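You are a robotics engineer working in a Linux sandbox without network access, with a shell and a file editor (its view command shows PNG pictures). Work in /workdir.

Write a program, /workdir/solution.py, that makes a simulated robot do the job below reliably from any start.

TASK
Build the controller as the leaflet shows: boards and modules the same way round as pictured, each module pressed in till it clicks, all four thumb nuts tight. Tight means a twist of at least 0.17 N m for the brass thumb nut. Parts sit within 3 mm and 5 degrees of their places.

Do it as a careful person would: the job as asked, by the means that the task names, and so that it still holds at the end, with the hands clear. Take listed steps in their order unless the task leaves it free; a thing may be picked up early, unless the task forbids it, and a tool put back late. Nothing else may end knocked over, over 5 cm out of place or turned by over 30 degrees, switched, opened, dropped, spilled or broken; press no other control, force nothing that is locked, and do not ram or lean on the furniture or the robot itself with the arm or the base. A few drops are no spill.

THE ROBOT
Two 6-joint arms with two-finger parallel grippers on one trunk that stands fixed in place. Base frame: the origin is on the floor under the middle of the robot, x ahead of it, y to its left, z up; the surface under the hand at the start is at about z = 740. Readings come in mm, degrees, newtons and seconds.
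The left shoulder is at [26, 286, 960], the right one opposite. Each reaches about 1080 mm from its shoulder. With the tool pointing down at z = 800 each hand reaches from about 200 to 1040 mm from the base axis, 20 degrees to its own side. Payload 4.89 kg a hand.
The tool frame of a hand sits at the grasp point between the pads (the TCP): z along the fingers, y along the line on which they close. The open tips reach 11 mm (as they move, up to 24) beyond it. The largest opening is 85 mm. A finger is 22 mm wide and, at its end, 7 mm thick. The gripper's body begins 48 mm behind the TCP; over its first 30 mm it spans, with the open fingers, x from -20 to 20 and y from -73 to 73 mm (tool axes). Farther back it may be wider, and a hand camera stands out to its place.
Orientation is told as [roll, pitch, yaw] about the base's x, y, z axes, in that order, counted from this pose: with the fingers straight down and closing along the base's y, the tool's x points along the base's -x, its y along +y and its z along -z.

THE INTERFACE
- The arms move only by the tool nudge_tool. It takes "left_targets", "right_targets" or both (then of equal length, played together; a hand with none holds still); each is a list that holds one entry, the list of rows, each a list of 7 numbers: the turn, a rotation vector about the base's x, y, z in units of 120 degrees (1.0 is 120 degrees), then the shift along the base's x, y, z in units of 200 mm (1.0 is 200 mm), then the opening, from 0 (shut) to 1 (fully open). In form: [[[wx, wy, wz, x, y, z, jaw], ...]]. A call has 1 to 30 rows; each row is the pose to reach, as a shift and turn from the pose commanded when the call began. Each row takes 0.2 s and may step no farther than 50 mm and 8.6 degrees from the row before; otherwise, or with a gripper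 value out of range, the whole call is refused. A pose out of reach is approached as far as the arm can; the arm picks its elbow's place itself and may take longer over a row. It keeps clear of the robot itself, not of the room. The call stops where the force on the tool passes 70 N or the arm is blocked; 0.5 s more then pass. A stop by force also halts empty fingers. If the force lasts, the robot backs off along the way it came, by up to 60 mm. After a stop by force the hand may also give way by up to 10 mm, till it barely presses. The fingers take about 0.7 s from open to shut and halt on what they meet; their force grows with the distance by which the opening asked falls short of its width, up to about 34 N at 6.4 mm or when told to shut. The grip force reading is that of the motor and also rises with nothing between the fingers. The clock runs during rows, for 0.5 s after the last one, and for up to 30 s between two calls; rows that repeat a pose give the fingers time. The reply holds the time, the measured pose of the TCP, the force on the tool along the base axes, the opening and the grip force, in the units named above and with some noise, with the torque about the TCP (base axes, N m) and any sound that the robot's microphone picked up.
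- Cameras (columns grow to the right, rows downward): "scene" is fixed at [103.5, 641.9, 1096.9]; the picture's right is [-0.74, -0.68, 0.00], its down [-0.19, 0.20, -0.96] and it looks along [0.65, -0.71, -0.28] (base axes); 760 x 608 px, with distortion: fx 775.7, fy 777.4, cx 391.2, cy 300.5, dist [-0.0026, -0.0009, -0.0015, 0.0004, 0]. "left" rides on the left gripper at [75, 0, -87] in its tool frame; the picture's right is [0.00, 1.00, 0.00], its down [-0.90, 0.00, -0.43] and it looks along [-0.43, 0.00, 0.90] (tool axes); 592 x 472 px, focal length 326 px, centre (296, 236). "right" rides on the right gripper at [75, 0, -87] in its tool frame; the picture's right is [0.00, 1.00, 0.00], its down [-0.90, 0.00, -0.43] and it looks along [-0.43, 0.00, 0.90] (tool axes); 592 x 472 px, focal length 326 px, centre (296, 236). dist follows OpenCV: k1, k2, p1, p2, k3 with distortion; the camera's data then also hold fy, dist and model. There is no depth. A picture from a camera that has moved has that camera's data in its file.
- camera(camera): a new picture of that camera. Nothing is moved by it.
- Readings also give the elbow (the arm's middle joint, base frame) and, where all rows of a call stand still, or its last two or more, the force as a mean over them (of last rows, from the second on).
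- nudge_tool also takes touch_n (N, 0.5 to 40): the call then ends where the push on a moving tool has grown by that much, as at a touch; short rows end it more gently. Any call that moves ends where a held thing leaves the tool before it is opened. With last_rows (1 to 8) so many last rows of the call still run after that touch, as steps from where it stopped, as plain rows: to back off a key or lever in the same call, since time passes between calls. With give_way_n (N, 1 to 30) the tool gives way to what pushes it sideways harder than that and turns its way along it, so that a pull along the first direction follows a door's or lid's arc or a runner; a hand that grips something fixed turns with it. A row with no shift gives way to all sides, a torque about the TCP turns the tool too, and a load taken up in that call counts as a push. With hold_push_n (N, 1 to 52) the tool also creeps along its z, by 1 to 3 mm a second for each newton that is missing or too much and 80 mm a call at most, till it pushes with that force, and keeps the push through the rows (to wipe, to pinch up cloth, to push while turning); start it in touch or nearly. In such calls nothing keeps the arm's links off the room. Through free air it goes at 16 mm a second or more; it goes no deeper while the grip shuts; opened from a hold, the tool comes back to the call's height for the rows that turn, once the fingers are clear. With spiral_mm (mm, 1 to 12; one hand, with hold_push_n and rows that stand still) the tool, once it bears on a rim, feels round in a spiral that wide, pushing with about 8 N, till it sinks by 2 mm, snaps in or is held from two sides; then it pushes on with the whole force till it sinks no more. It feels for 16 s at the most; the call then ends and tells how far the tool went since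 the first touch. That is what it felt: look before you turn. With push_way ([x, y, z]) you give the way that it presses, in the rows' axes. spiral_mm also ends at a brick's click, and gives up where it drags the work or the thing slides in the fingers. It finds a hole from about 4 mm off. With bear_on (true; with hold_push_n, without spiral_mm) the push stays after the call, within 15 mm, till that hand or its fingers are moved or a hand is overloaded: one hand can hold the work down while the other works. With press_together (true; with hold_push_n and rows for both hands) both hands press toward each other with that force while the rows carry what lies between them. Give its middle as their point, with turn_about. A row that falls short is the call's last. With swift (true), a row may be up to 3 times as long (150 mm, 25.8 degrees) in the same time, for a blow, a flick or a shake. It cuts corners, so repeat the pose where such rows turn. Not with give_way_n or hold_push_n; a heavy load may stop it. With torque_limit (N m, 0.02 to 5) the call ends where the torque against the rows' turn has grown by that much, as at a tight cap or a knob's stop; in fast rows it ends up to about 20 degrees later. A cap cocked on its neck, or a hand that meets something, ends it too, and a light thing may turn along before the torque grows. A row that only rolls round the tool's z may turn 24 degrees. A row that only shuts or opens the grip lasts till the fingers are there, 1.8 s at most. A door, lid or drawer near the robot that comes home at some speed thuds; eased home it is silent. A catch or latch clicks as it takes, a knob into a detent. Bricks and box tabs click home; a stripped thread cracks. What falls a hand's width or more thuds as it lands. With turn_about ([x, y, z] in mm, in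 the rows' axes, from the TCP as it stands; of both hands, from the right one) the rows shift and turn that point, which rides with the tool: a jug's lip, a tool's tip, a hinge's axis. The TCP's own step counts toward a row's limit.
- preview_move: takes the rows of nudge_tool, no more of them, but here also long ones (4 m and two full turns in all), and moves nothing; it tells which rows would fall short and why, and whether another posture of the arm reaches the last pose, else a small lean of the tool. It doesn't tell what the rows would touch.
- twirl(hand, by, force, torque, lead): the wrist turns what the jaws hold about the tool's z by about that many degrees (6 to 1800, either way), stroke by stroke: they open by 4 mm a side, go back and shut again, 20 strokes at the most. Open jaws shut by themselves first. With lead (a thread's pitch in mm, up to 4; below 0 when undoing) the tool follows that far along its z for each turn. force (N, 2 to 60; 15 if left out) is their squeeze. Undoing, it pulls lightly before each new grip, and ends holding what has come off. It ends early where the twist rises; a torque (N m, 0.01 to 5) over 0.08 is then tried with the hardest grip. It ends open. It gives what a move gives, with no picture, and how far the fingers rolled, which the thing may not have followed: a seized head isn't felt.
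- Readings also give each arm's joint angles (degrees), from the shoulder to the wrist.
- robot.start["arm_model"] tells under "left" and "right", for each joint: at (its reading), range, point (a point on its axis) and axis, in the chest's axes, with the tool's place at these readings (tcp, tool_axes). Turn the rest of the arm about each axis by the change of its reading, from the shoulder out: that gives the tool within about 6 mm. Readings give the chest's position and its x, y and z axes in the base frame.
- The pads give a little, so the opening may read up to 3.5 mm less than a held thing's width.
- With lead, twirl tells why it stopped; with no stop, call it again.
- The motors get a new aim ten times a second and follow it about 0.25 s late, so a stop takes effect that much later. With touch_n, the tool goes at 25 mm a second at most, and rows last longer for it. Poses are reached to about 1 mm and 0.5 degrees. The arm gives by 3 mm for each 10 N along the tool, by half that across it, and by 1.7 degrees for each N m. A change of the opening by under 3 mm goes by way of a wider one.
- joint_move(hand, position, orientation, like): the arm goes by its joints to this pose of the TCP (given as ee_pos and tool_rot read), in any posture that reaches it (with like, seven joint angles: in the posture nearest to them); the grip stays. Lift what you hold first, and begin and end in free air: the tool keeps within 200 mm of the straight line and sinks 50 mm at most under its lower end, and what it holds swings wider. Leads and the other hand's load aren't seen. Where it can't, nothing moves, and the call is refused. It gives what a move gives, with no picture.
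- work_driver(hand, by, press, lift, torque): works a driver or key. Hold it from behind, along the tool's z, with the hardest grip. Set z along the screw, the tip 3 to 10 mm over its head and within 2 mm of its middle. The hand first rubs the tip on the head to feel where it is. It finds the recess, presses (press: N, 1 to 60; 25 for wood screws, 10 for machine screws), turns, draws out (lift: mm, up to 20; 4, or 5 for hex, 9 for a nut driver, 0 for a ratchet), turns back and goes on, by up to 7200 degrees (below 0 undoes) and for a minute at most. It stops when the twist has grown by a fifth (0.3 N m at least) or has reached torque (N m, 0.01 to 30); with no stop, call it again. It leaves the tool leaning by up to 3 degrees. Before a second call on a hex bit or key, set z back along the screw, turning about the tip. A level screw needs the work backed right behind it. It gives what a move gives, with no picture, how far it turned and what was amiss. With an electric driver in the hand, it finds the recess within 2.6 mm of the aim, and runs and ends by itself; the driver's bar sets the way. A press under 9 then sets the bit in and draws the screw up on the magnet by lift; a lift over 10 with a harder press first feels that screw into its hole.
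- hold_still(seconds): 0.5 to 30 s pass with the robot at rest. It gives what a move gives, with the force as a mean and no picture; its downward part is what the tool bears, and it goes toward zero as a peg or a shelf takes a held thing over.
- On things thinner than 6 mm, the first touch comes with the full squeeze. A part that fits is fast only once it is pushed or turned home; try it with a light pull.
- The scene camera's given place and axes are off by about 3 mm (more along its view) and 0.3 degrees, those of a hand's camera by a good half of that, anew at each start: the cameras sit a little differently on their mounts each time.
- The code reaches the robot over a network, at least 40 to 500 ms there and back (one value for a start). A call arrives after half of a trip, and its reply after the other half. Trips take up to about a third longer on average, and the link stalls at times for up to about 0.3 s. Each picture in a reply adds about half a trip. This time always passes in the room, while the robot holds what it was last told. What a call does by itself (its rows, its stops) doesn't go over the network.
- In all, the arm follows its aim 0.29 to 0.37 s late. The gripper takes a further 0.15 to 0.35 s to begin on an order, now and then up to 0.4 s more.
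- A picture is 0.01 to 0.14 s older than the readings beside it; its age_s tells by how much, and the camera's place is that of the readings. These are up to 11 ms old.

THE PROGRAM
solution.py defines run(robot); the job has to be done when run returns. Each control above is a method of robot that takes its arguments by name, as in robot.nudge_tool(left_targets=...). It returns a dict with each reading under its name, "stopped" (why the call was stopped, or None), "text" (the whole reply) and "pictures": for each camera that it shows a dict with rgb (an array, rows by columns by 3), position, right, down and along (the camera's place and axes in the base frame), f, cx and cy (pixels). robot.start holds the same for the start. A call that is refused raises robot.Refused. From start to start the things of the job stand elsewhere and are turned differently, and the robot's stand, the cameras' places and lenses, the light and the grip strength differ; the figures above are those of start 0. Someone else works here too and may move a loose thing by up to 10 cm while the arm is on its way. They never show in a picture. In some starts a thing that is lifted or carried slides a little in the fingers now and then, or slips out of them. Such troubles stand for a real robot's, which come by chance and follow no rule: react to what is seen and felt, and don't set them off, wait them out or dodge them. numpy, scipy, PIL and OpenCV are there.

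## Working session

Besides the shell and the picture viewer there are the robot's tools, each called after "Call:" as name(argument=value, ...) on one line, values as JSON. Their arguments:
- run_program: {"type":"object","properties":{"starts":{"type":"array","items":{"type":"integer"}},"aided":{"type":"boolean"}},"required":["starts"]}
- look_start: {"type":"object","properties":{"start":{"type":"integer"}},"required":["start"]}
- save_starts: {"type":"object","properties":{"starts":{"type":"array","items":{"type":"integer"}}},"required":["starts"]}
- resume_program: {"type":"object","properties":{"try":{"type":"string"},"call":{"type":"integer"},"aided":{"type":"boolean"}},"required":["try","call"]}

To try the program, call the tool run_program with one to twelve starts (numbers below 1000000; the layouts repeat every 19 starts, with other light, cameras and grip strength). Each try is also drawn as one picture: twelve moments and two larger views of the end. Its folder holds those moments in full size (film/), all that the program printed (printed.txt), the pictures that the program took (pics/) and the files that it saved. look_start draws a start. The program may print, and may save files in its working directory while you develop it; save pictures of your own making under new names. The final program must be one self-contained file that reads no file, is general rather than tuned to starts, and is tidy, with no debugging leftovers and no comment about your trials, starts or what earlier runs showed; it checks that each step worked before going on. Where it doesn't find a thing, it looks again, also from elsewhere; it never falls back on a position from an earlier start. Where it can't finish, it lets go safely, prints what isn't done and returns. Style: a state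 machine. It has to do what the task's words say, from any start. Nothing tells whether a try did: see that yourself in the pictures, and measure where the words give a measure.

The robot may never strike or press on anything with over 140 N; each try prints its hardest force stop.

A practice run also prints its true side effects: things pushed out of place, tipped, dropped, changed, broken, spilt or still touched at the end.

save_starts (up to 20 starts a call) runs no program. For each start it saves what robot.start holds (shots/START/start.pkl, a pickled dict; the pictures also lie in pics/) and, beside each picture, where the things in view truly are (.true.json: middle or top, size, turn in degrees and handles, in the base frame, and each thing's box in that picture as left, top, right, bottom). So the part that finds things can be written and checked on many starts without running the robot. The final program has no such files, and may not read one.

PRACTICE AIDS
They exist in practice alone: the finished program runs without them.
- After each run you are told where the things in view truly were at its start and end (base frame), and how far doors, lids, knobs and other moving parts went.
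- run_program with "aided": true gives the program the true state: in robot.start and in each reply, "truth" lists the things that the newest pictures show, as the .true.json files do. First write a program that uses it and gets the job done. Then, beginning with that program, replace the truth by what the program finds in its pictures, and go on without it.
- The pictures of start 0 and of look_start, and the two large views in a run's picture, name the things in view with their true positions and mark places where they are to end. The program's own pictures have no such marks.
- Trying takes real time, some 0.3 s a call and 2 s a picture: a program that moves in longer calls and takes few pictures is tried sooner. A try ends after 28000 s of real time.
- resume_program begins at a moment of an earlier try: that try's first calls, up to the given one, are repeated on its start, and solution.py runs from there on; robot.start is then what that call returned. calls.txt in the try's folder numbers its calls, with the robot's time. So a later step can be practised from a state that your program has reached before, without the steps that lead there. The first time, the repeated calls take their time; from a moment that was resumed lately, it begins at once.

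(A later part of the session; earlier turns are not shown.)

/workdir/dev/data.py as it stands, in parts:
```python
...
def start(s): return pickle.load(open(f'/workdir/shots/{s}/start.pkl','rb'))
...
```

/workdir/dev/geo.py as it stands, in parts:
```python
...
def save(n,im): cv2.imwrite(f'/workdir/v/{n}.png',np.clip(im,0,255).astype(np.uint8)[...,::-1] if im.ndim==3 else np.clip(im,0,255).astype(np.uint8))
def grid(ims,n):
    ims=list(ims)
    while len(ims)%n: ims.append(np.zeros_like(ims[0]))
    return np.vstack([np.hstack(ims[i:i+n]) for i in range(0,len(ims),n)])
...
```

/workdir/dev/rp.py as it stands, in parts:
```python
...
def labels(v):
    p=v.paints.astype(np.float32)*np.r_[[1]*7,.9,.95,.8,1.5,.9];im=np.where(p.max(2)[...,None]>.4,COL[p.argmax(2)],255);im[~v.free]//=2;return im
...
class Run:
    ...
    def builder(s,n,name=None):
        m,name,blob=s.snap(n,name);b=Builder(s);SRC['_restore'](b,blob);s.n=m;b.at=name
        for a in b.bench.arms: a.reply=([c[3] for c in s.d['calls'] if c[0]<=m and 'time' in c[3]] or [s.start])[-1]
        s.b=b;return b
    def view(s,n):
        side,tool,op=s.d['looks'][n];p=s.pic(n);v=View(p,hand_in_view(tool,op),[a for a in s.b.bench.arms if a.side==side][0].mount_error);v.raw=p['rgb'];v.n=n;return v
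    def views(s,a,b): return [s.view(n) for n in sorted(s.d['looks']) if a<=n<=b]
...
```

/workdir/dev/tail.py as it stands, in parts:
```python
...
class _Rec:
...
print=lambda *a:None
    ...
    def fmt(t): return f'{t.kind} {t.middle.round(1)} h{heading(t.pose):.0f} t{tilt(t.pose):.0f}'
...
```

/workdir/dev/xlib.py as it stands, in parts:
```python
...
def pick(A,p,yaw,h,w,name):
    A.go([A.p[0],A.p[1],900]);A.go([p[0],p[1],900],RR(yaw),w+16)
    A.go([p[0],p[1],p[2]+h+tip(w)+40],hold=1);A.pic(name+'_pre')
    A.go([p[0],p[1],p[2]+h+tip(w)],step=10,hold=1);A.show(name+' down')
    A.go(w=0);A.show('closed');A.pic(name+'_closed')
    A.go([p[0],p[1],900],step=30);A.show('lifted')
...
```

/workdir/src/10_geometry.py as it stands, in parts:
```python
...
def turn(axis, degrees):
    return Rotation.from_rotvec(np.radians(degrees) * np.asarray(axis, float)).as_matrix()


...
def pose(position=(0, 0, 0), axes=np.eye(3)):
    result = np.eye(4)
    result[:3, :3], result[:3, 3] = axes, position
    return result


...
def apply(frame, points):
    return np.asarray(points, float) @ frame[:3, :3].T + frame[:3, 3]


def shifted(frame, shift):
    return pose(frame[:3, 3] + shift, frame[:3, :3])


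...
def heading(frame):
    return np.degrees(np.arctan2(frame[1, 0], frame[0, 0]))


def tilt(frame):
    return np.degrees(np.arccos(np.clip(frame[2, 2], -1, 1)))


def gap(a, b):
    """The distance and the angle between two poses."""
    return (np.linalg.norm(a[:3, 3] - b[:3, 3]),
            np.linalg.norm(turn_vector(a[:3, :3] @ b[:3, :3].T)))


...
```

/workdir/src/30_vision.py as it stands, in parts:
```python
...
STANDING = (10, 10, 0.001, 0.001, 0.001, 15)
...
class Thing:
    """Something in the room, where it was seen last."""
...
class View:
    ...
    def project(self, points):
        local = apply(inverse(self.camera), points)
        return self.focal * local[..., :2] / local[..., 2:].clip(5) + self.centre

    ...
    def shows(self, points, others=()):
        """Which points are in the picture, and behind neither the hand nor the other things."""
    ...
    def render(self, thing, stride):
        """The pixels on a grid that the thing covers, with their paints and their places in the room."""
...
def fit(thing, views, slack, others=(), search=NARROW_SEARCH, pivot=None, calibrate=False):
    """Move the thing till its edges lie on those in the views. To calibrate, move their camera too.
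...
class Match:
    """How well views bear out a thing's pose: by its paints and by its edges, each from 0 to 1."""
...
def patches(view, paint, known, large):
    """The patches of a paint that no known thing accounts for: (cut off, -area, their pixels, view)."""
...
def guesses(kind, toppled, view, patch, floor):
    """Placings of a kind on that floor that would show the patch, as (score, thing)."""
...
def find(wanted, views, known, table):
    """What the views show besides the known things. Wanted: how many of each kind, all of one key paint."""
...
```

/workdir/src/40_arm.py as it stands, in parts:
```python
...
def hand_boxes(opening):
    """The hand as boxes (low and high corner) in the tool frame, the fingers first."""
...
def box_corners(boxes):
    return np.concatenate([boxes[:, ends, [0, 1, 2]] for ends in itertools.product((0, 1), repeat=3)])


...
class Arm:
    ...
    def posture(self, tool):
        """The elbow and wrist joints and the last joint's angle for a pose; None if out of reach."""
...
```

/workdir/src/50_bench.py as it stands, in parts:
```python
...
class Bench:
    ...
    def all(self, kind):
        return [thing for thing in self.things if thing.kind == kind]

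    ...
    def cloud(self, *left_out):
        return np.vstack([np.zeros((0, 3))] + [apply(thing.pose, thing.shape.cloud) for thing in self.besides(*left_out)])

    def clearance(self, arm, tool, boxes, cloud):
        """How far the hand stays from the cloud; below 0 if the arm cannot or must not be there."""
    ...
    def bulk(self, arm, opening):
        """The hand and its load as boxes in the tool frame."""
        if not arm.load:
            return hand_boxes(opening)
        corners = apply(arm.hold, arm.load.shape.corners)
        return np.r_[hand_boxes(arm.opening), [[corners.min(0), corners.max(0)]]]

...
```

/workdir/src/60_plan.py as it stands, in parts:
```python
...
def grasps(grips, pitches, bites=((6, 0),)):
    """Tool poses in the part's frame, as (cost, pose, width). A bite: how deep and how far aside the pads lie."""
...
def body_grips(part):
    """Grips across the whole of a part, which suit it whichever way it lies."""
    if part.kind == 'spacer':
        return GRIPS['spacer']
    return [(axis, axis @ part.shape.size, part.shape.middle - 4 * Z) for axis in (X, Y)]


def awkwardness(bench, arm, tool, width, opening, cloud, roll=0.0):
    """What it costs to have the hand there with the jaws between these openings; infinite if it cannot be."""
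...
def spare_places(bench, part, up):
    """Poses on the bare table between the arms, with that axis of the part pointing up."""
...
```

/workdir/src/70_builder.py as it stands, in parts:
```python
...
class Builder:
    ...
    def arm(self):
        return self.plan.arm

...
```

```bash
cd /workdir && cat > dev/tr.sh <<'EOF'
#!/bin/bash
# tr.sh run from to [grep -v pattern]
awk -v a=$2 -v b=$3 '{ if (match($0,/#[0-9]+/)) n=substr($0,RSTART+1,RLENGTH-1)+0; if (n>=a && n<=b) print }' /workdir/runs/$1/trace.txt | grep -v -E "${4:-^  (carry|release|recover) |locate}" | sed -E 's/ +/ /g; s/ cpu [0-9.]+//; s/\[ /[/g; s/ \]/]/g' | cut -c1-210
EOF
chmod +x dev/tr.sh; dev/tr.sh 012_start0 50 75; dev/tr.sh 012_start0 530 590;echo; dev/tr.sh 012_start17 505 720 "carry|release|recover|locate|grasp #|set_down|hold"; dev/tr.sh 012_start8 395 470
```

```text
 approach #51 t=92 left power board [501.4 157.5 755.8] h-67 t0 w22/36 final=True lean 0 cost 6.7 err [-0.6 0.5 -0.2] yaw -0.1 tilt 0.0/0
 grasp #55 t=117 w 0.1
 !! TROUBLE grasp #62 the fingers did not shut on the power board
 approach #64 t=131 left power board [501.4 157.5 755.8] h-67 t0 w34/48 final=True lean 0 cost 9.6 err [76.4 -48.5 -0.2] yaw -0.1 tilt 0.0/0
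 !! TROUBLE approach #66 the power board is no longer where it was
 approach #66 t=135 left power board [424.6 205.8 755.8] h-67 t0 w22/36 final=True lean 0 cost 6.7 err [-0.4 -0.2 -0.2] yaw -0.3 tilt 0.0/0
 grasp #70 t=142 w 22.0
 check #531 t=1393 off [0.3 0.1 0.] err [0.4 0.1 0.6] yaw 0.7 tilt 0.0/0
DONE 14 radio t=1393
 approach #532 t=1393 left processor [465.8 -39.7 750.3] h51 t0 w47/61 final=True lean 0 cost 12.2 err [-1.2 0.3 0.3] yaw -0.3 tilt 0.0/0
 !! TROUBLE approach #537 the processor lies otherwise than it seemed
 approach #538 t=1412 left processor [466. -40. 750.3] h51 t0 w47/61 final=True lean 0 cost 11.1 err [-1. 0. 0.3] yaw -0.1 tilt 0.0/0
 grasp #542 t=1418 w 46.9
 #551 nudge_tool stop=the held thing left the tool; the commanded pose is now the heard=thud F=[1.1, -0.8, 0.3] w=0.0 at=[578.8, 5.7, 901.0] 
 !! TROUBLE carry #551 stopped in row 13 (left hand): the held thing left the tool; the commanded pose is now the measured one
 look_nearby #552 t=1436 lacking {'processor': 1} odd 
 sweep #557 t=1444 lacking {'processor': 1} odd 
 !! TROUBLE sweep #588 no processor is to be seen
 sweep #588 t=1491 lacking {'processor': 1} odd 

 #509 twirl stop=the twist at the wrist rose to the torque asked for heard=None F=[0.0, 0.2, -0.2] w=36.4 at=[623.2, 102.4, 833.6] 823.0
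DONE 13 nut t=1437
 approach #510 t=1437 right radio [600.2 -135.3 755.3] h83 t0 w34/48 final=True lean 0 cost 12.3 err [0.2 0.7 1.3] yaw 0.2 tilt 0.0/0
 #523 nudge_tool stop=the held thing left the tool; the commanded pose is now the heard=None F=[0.1, 0.4, -0.9] w=0.0 at=[623.7, -91.6, 878.9] 
 look_nearby #524 t=1460 lacking {'processor': 1} odd radio [678.3 -152.9 753.1] h9 t76
 approach #528 t=1465 right radio [678.6 -153.3 753.9] h11 t75 w34/48 final=False lean 33 cost 13.4 err [0.6 0.7 0.9] yaw 0.0 tilt 75.0/77
 #548 nudge_tool stop=touch heard=None F=[-0.4, 0.5, 0.4] w=34.0 at=[478.3, -23.6, 773.9] 
 approach #551 t=1505 right radio [476.8 -24.4 751.2] h166 t90 w34/48 final=False lean 18 cost 7.8 err [3.8 2.6 2.2] yaw 136.4 tilt 90.1/77
 !! TROUBLE approach #553 the radio is no longer where it was
 approach #553 t=1511 right radio [472.6 -26.6 750.] h29 t79 w34/48 final=False lean 7 cost 7.8 err [-0.4 0.4 1.] yaw -1.0 tilt 78.5/77
 #573 nudge_tool stop=touch heard=None F=[-0.5, 0.2, 0.8] w=34.1 at=[483.1, -20.7, 768.4] 
 approach #576 t=1554 right radio [474. -25.6 749.8] h29 t76 w34/48 final=False lean 4 cost 7.8 err [-0. 0.4 0.8] yaw 1.4 tilt 76.1/77
 #596 nudge_tool stop=touch heard=None F=[-0.4, -1.1, 0.7] w=34.1 at=[485.0, -19.3, 769.7] 
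 approach #599 t=1594 right radio [474.3 -24.8 749.2] h31 t83 w34/48 final=False lean 11 cost 7.9 err [-0.7 0.2 0.2] yaw 0.2 tilt 82.8/77
 #612 nudge_tool stop=the held thing left the tool; the commanded pose is now the heard=None F=[0.8, -0.2, -0.3] w=0.0 at=[485.5, -19.0, 802.4] 
 look_nearby #614 t=1624 lacking {'processor': 1} odd radio [508.7 -3. 749.4] h-151 t180
 approach #618 t=1629 right radio [508.8 -3.1 749.8] h-151 t180 w22/36 final=False lean 0 cost 6.9 err [0.8 0.9 -0.2] yaw 0.1 tilt 180.0/180
 #638 nudge_tool stop=touch heard=None F=[-0.1, 0.0, 0.7] w=21.2 at=[474.1, -28.3, 770.9] 
 approach #641 t=1678 right radio [472.2 -25.1 749.7] h120 t171 w22/36 final=False lean 9 cost 8.9 err [0.2 -0.1 -0.3] yaw -0.2 tilt 171.3/171
 #661 nudge_tool stop=touch heard=None F=[-0.1, -0.1, -0.4] w=20.1 at=[464.3, -34.5, 768.5] 
 approach #664 t=1723 right radio [471.8 -30.9 749.8] h120 t180 w22/36 final=False lean 0 cost 5.8 err [-0.2 0.1 -0.2] yaw 0.4 tilt 180.0/180
 #684 nudge_tool stop=touch heard=None F=[-0.4, 1.8, 0.7] w=20.2 at=[472.9, -28.6, 767.8] 
 approach #687 t=1768 right radio [472.6 -29.5 749.8] h120 t180 w22/36 final=False lean 0 cost 5.8 err [-0.4 0.5 -0.2] yaw 0.3 tilt 180.0/180
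 #707 nudge_tool stop=touch heard=None F=[-0.5, -0.3, 0.3] w=21.4 at=[471.6, -28.4, 767.1] 
 approach #710 t=1814 right radio [470.2 -28.8 749.8] h120 t180 w22/36 final=False lean 0 cost 5.8 err [0.2 0.2 -0.2] yaw -0.2 tilt 180.0/180
 hold #397 nut d [0. -0.6 1.3] r 0.0 m 0.70,0.55 before err [-282.6 177.4 94.6] yaw 6.8 tilt 0.2/30 after err [-282. 177.7 93.3] yaw 6.8 tilt 0.2/30
 start_nut #402 t=852 height 2.9 F [-4.7 1.4 7.6]
 check #409 t=870 off [-0.3 0.8 2.9] err [-282.4 179.6 66.3] yaw -5.8 tilt 0.0/30
 tighten #410 t=870
 #417 twirl stop=None heard=None F=[0.0, 0.2, -0.1] w=35.2 at=[528.0, 20.4, 834.2] 1080.0
 #423 twirl stop=the twist at the wrist rose to the torque asked for heard=None F=[-0.8, 0.3, 0.4] w=35.8 at=[528.3, 20.8, 834.2] 798.0
DONE 11 nut t=1021
 approach #424 t=1021 right nut [726.3 -204.3 752.8] h-3 t0 w24/38 final=True lean 0 cost 16.6 err [-84.7 -45.3 4.8] yaw -6.2 tilt 0.0/30
 grasp #429 t=1034 w 23.4
 hold #441 nut d [0. -0.7 2.] r 0.0 m 0.66,0.53 before err [-272. 260.7 91.7] yaw 6.6 tilt 0.3/29 after err [-271.9 261.4 89.7] yaw 6.6 tilt 0.3/29
 start_nut #446 t=1062 height 28.6 F [0.5 -0.1 -0.4]
 !! TROUBLE start_nut #448 the nut did not sink onto its stud
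 hold #453 nut TAKEN d [0. -0.7 2.5] r 0.1 m 0.70,0.65 before err [-277.8 259. 93.8] yaw -7.2 tilt 0.1/29 after err [-277.7 259.7 91.3] yaw -7.2 tilt 0.1/29
 start_nut #458 t=1078 height 2.8 F [-3.9 1.3 4.6]
 check #465 t=1096 off [-0.4 -0.1 2.8] err [-279.4 262.5 66.2] yaw -6.8 tilt 0.0/29
 tighten #466 t=1096
```

```bash
cd /workdir && cat > /tmp/t.py <<'EOF'
from dev.rp import *
r=Run(0);b=r.builder(552,'look_nearby');B=b.bench;V=r.views(553,557)
o=SRC['identify']
def idf(kinds,view,patch,views,known,floor):
    t=o(kinds,view,patch,views,known,floor);print(' ',view.n,patch.mean(0).round(),len(patch),floor,t and fmt(t)+fm(t.match));return t
SRC['identify']=idf
print([fmt(t) for t in find({'processor':1},V,B.things,740)]);SRC['identify']=o
ims=[V[1].raw,labels(V[1])]
r=Run(17);b=r.builder(557,'grasp');B=b.bench;p=b.plan.part;print(fmt(p));cl=B.cloud(p);G=spare_places(B,p,Z);print(G[0][:3,3],G[1][:3,3],G[2][:3,3])
for c,g,w in grasps(body_grips(p)[1:],(-54,-36,36,54),((6, 0), (3, -7.5), (3, 7.5))):
    x=[(round(awkwardness(B,a,p.pose@g,w,w+14,cl),1),round(min(awkwardness(B,a,q@g,w,w+8,cl) for q in G),1)) for a in B.arms]
    if tilt(p.pose@g)>110: print(round(180-tilt(p.pose@g)),np.array(x).ravel(),apply(G[0]@g,box_corners(hand_boxes(w)))[:,2].reshape(8,-1).min(0).round()-740)
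r=Run(8);print(r.calls[575][3]['text'][:700]);b=r.builder(575);p=b.plan;print(p.arm.side,p.pick[:3,2:].T,p.arm.posture(p.hover))
r=Run(4);b=r.builder(397,'carry');B=b.bench;a=b.arm;print(a.aim[:3,3],B.clearance(a,a.aim,B.bulk(a,85),B.cloud(a.load)),[B.clearance(a,shifted(a.aim,Z*k),B.bulk(a,85),B.cloud(a.load)) for k in (20,40,80)],a.posture(a.aim))
save('a',grid(ims,2))
EOF
python /tmp/t.py
```

```text
  555 [297.  95.] 1219 740 None
  555 [371. 221.] 688 805.0004666567542 None
  555 [278. 220.] 441 805.0009079966662 None
  557 [ 68. 235.] 145 747.0009152616637 None
  557 [ 59. 262.] 111 805.0008924447633 None
  555 [293. 228.] 80 805.0008108232332 None
  555 [526. 229.] 5846 740 None
  557 [392. 368.] 4753 740 None
  557 [49. 54.] 3755 740 None
  557 [451. 143.] 2514 740 None
  557 [464. 213.] 1802 740 None
  557 [577. 313.] 903 740 None
  557 [147. 271.] 332 805.0005818369794 None
  555 [586. 347.] 279 740 None
[]
radio [472.6 -26.6 750. ] h29 t79
[470. -30. 740.] [440.  30. 740.] [470. -90. 740.]
25 [inf inf inf inf] [ -1.  -1.   5.   5.  18.  18.  23.  23.  38. -10.]
25 [inf inf inf inf] [ 7.  7. 12. 12. 26. 26. 30. 30. 45. -3.]
25 [2.  inf 1.7 inf] [ -5.  -5.   0.   0.  14.  14.  18.  18.  33. -15.]
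43 [inf inf inf inf] [ 0.  0.  7.  7. 28. 28. 37. 37. 68. 33.]
43 [inf 1.7 inf 1.7] [ 7.  7. 13. 13. 35. 35. 44. 44. 75. 40.]
43 [4.1 inf 4.  inf] [-2. -2.  5.  5. 26. 26. 35. 35. 66. 31.]
43 [inf inf inf inf] [  0.   0.   7.   7.  28.  28.  37.  37.  58. 112.]
43 [inf inf inf inf] [ -2.  -2.   5.   5.  26.  26.  35.  35.  56. 110.]
43 [inf 1.7 inf 1.7] [  7.   7.  13.  13.  35.  35.  44.  44.  65. 119.]
25 [inf inf inf inf] [-1. -1.  5.  5. 18. 18. 23. 23. 24. 98.]
25 [4.3 inf inf inf] [-5. -5.  0.  0. 14. 14. 18. 18. 20. 94.]
25 [inf 1.7 inf 1.8] [  7.   7.  12.  12.  26.  26.  30.  30.  32. 106.]
time: 1554.3
left_ee_pos: [379.7, 335.3, 1049.6]
left_tool_rot: [0.2, -0.2, 0.1]
left_ft_force: [0.7, -0.2, 0.2]
left_moment: [-0.02, 0.02, -0.03]
left_gripper_width: 30.2
left_gripper_force: 0.0
left_joint angles: [-9.0, -26.1, 0.0, 123.5, 97.6, 90.1, -8.9]
left_elbow: [-123.7, 384.2, 1343.4]
right_ee_pos: [155.2, 171.6, 852.7]
right_tool_rot: [-0.2, 13.9, 9.4]
right_ft_force: [0.9, 0.0, -0.2]
right_moment: [-0.03, 0.0, -0.04]
right_gripper_width: 32.7
right_gripper_force: 0.1
right_joint angles: [63.3, 27.2, 0.0, 99.8, 118.5, 78.9, 53.1]
right_elbow: [140.4, -243.3, 1335.8]
right hand out of reach, approached as far as the arm can: row 11 (row 11: the arm would meet the other arm; short by
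right [[ -0.07  -0.07  -1.  ]
 [ 39.56 161.63 787.76]] (array([[ 102.91, -229.77, 1337.57],
       [ 167.  ,   53.75, 1074.56],
       [  36.35,   83.28, 1074.56],
       [  58.33,  180.5 , 1066.5 ]]), np.float64(66.67188014294453))
[ 513.28 -162.61  808.69] -1.0 [-1.0, -1.0, -1.0] (array([[ 281.36,  222.77, 1264.45],
       [ 526.48,    4.35, 1050.29],
       [ 437.33,  -95.7 , 1050.29],
       [ 511.95, -162.19, 1050.81]]), np.float64(-37.96574918898908))
```

View /workdir/v/a.png

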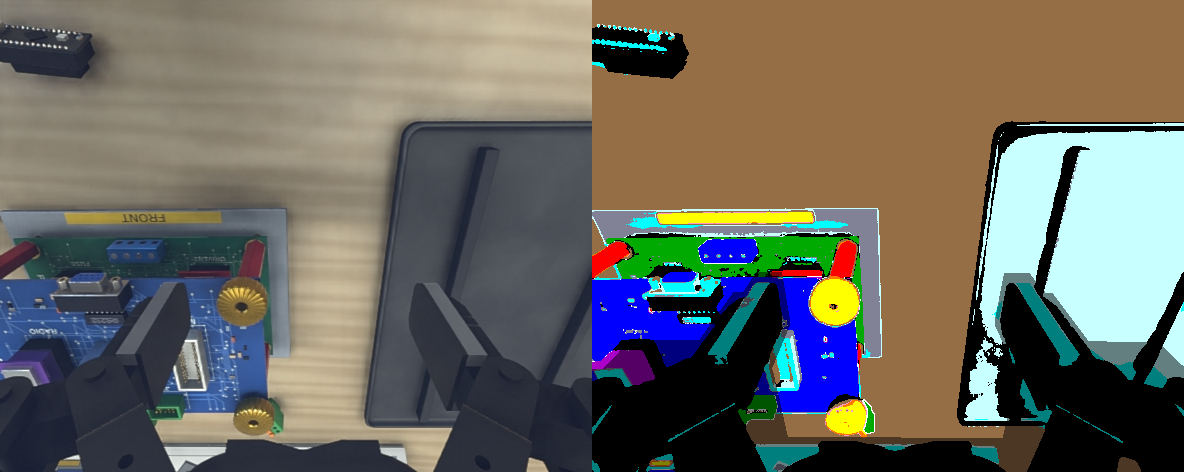

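```bash
cd /workdir && cat > /tmp/t.py <<'EOF'
from dev.rp import *
r=Run(0);b=r.builder(552,'look_nearby');B=b.bench;V=r.views(553,557);v=V[0]
p=[e for e in patches(v,'black',B.things,False) if len(e[2])==1219][0][2]
G=guesses('processor',False,v,p,740);print(len(G),[(round(s),round(heading(t.pose))) for s,t in G])
ims=[]
def show(v,t,o=()):
    u=v.project(t.middle).astype(int).clip(36,v.size-36);w=np.s_[u[1]-35:u[1]+35,u[0]-35:u[0]+35]
    ims.append(np.vstack([up(v.raw[w],2),cv2.resize(labels(v)[w].astype(np.uint8),None,fx=2,fy=2,interpolation=0)]))
    px,pa,_=v.render(t,1);ok=v.shows(_);px,pa=px[ok],pa[ok];print([round(float(v.paints[px[pa==i,1],px[pa==i,0],i].mean()),2) for i in (6,10)],fm(Match(t,[v])))
t=Thing('processor',pose([513,6,740],turn(Z,-5)));fit(t,[v],STANDING);show(v,t)
for d in sorted(glob.glob('runs/01[12]*')):
    r=Run(d.split('/')[-1]);n=next(s[0] for s in r.d['snaps'] if s[1]=='approach');n0=next(s[0] for s in r.d['snaps'] if s[1]=='sweep');b=r.builder(n);c=[x for x in r.start['truth'] if 'proc' in x['name']][0]
    if c['tilt']>20: continue
    t=Thing('processor',pose(np.array(c['centre'])-10*Z,turn(Z,c['yaw'])));V=[v for v in r.views(n0+1,n) if v.shows(apply(t.pose,t.shape.corners)).all()];print(d[-11:],len(V),[round(gap(x.pose,t.pose)[0]) for x in b.bench.all('processor')],end=' ')
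    if V: fit(t,V,STANDING);show(V[0],t)
save('a',grid(ims,6))
EOF
python /tmp/t.py
```

```text
0 []
[0.78, 0.06] (0.25,0.34,looks 1.00,q 0.04,s -9,False)
/011_start0 1 [1] [0.84, 0.43] (0.53,0.83,looks 1.00,q 0.39,s 175,True)
/011_start1 2 [2] [0.87, 0.38] (0.49,0.85,looks 1.00,q 0.37,s 164,True)
/011_start2 2 [2] [0.82, 0.61] (0.66,0.78,looks 1.00,q 0.47,s 222,True)
/011_start3 2 [819] [0.9, 0.39] (0.51,0.88,looks 1.00,q 0.40,s 201,True)
/011_start4 2 [4] [0.84, 0.45] (0.54,0.80,looks 1.00,q 0.39,s 173,True)
/011_start6 2 [1] [0.71, 0.55] (0.59,0.77,looks 1.00,q 0.41,s 170,True)
/011_start8 4 [830] [0.78, 0.69] (0.72,0.71,looks 1.00,q 0.46,s 239,True)
/012_start0 1 [21] [0.81, 0.45] (0.53,0.83,looks 1.00,q 0.40,s 171,True)
/012_start4 2 [2] [0.8, 0.49] (0.56,0.79,looks 1.00,q 0.40,s 172,True)
/012_start8 4 [830] [0.8, 0.52] (0.59,0.67,looks 1.00,q 0.36,s 165,True)
```

View /workdir/v/a.png

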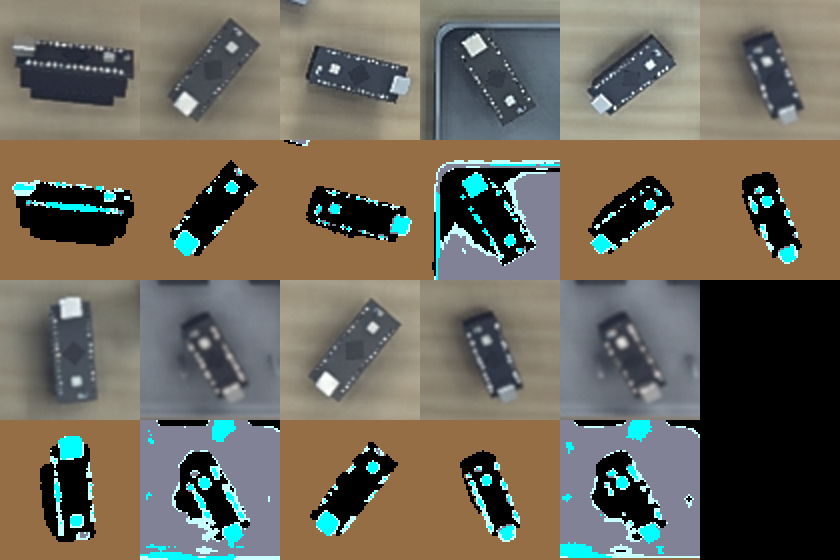

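```bash
cd /workdir && ls && wc -l src/* && cat build.sh && cat dev/tail.py
```

```text
build.sh
dev
pics
runs
shots
solution.py
src
start0
tr.py
v
  164 src/10_geometry.py
  121 src/20_kit.py
  395 src/30_vision.py
  205 src/40_arm.py
  228 src/50_bench.py
  114 src/60_plan.py
  369 src/70_builder.py
 1596 total
#!/bin/bash
# build.sh [final] | [STOP]
cd /workdir; cat src/*.py > solution.py
if [ "$1" != final ]; then cat dev/tail.py >> solution.py; [ -n "$1" ] && echo "_STOP=$1" >> solution.py; fi
python -c "import ast;ast.parse(open('solution.py').read())" && wc -l solution.py


# ---- development recorder ----
import pickle as _pk, time as _tm, traceback as _tb
np.set_printoptions(suppress=True, linewidth=200, precision=2)
_KIND={'controller base':'base','power board':'power board','logic board':'logic board','long red spacer':'spacer','motor driver module':'driver','plug-in relay':'relay','blade fuse':'fuse','processor module':'processor','radio module':'radio','terminal plug':'plug','brass thumb nut':'nut'}
class _Rec:
    def __init__(s,r): s.r=r;s.start=r.start;s.Refused=r.Refused;s.n=0;s.calls=[];s.t=0;s.truth=[];s.out=[];s.snaps=[];s.looks={}
    def say(s,*a): s.out.append(' '.join(str(x) for x in a))
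    def __getattr__(s,name):
        def f(**k):
            s.n+=1
            try: r=getattr(s.r,name)(**k)
            except s.Refused as e: s.calls.append((s.n,name,k,{'refused':str(e)}));s.say('   REFUSED',s.n,e);raise
            s.calls.append((s.n,name,k,{a:b for a,b in r.items() if a!='pictures'}));s.t=r.get('time',s.t)
            if name=='camera' and 'truth' in r: s.truth=r['truth']
            side=k.get('hand') or ('left' if 'left_targets' in k else 'right')
            if r.get('stopped') or r.get('heard') or name=='twirl' or 'spiral_mm' in k: s.say(f'      #{s.n} {"SPIRAL" if "spiral_mm" in k else name} stop={str(r.get("stopped")).split("hand): ")[-1][:60].replace("the force on the tool changed by as much as was asked; the c","touch")} heard={r.get("heard")} F={r.get(side+"_ft_force")} w={r.get(side+"_gripper_width")} at={r.get(side+"_ee_pos")}',r.get('fingers rolled',''))
            return r
        return f
    def err(s,t):
        c=[x for x in s.truth if _KIND.get(x['name'])==t.kind]
        if not c: return ''
        x=min(c,key=lambda x:np.linalg.norm(t.middle-x['centre']));P=apply(t.pose,t.shape.corners)
        return f'err {(t.middle-x["centre"]).round(1)} yaw {wrap(heading(t.pose)-x["yaw"],REPEATS.get(t.kind,360)):.1f} tilt {tilt(t.pose):.1f}/{x["tilt"]}'
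def _snap(b):
    B=b.bench;T=list(B.things);p=b.plan
    if p and p.part not in T: T=T+[p.part]
    ix=lambda t:None if t is None else T.index(t)
    simple=lambda o,skip:{k:v for k,v in vars(o).items() if k not in skip}
    return _pk.dumps(dict(things=[(t.kind,t.pose) for t in T],n=len(B.things),fitted=[ix(t) for t in B.fitted],bench=simple(B,('arms','things','fitted')),
        arms=[dict(simple(a,('robot','reply','load')),load=ix(a.load)) for a in B.arms],unc=[B.arms.index(a) for a in b.uncalibrated],
        b=simple(b,('robot','bench','uncalibrated','plan')),plan=p and dict(simple(p,('arm','part')),arm=B.arms.index(p.arm),part=ix(p.part))))
def _restore(b,blob):
    d=_pk.loads(blob);B=b.bench;T=[Thing(*t) for t in d['things']];B.things=T[:d['n']];B.fitted=[T[i] for i in d['fitted']];vars(B).update(d['bench'])
    for a,x in zip(B.arms,d['arms']): vars(a).update(x);a.load=None if x['load'] is None else T[x['load']]
    b.uncalibrated=[B.arms[i] for i in d['unc']];vars(b).update(d['b'])
    if d['plan']: p=b.plan=Plan.__new__(Plan);vars(p).update(d['plan']);p.arm=B.arms[p.arm];p.part=T[p.part]
print=lambda *a:None
_STOP=None;_RESUME=None
def run(robot):
    cv2.setNumThreads(1);R=_Rec(robot);b=Builder(R);t00=_tm.time()
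    def fmt(t): return f'{t.kind} {t.middle.round(1)} h{heading(t.pose):.0f} t{tilt(t.pose):.0f}'
    def state(name,f):
        def g(self):
            c0=_tm.process_time();R.snaps.append((R.n,name,_snap(self)))
            if name!='decide': R.say(f'  {name} #{R.n} t={R.t:.0f}' if name!='tick_off' else f'DONE {len(STEPS)-len(self.steps)} {self.kind} t={R.t:.0f}')
            i=len(R.out)-1
            if name=='decide' and _STOP is not None and len(STEPS)-len(self.steps)>=_STOP: return self.finish
            try: return f(self)
            except Trouble as e: R.say('   !! TROUBLE',name,f'#{R.n}',e);raise
            finally:
                x=f' cpu {_tm.process_time()-c0:.1f}';p=self.plan;B=self.bench
                if name=='survey': x+=f' walls {B.walls} bare {len(B.bare)} '+'; '.join(map(fmt,B.things))
                if name=='calibrate' and B.fitted: x+=f' table {B.table:.1f} {fmt(B.fitted[0])} '+R.err(B.fitted[0])+str([a.mount_error[:3,3].round(1) for a in B.arms])
                if name in('sweep','look_nearby'): x+=' lacking '+str({k:B.lacking(k) for k in SHAPES if B.lacking(k)})+' odd '+'; '.join(fmt(t) for t in B.things if tilt(t.pose)>12 and t.kind!='leaflet')
                if name=='approach' and p: x+=f' {p.arm.side} {fmt(p.part)} w{p.width:.0f}/{p.opening:.0f} final={p.final} lean {180-tilt(p.pick):.0f} cost {p.cost:.1f} '+R.err(p.part)
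                if name in('press_in','slide_on','start_nut','set_down','lower') and p.arm.load: x+=f' height {self.height:.1f} F {p.arm.force}'
                if name=='grasp': x+=f' w {p.arm.opening}'
                if name=='check': x+=f' off {(p.part.pose-p.goal)[:3,3].round(1)} '+R.err(p.part)
                if name not in('decide','tick_off'): R.out[i]+=x
                open('trace.txt','w').write('\n'.join(R.out)+'\n')
        g.__name__=name;return g
    for name,f in list(vars(Builder).items()):
        if callable(f) and f.__code__.co_argcount==1 and name not in('run',): setattr(Builder,name,state(name,f))
    look=Arm.look
    def look2(a):
        v=look(a);R.looks[R.n]=(a.side,a.tool,a.opening);v.n=R.n;return v
    Arm.look=look2
    mh=Builder.measure_hold
    def mh2(self,v,*a,**k):
        h=self.arm.hold;e0=R.err(self.arm.load);r=mh(self,v,*a,**k);m=Match(self.arm.load,[v]);c=self.arm.load.shape.middle
        h2=inverse(self.arm.tool)@self.arm.load.pose;R.say(f'      hold #{v.n} {self.arm.load.kind} {"" if h is self.arm.hold else "TAKEN"} d {(apply(h2,c)-apply(h,c)).round(1)} r {turn_vector(h2[:3,:3]@h[:3,:3].T)[1]:.1f} m {m.paints:.2f},{m.edges:.2f} before {e0} after',R.err(self.arm.load));return r
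    Builder.measure_hold=mh2
    lo=Bench.locate
    def lo2(self,s,views,*a,**k):
        p=s.pose;r=lo(self,s,views,*a,**k);m=Match(s,views[-1:],self.besides(s))
        R.say(f'      locate #{views[-1].n} {s.kind} d {(s.pose-p)[:2,3].round(1)} {heading(r):.1f} m {m.paints:.2f},{m.edges:.2f},{m.looks:.2f}',R.err(s));return r
    Bench.locate=lo2
    try:
        if _RESUME: _restore(b,_RESUME[2]);R.n=_RESUME[0];first=[getattr(b,_RESUME[1])];dec=b.decide;b.decide=lambda:(vars(b).pop('decide'),first[0])[1]
        b.run()
    except Exception: R.say(_tb.format_exc())
    finally:
        import resource
        R.say(f'END t={R.t:.0f} real {_tm.time()-t00:.0f} cpu {_tm.process_time():.0f} left {len(b.steps)} calls {R.n} mem {resource.getrusage(0).ru_maxrss//1000}')
        open('trace.txt','w').write('\n'.join(R.out)+'\n');_pk.dump(dict(calls=R.calls,snaps=R.snaps,looks=R.looks,start={k:v for k,v in R.start.items() if k!='pictures'}),open('rec.pkl','wb'))
```

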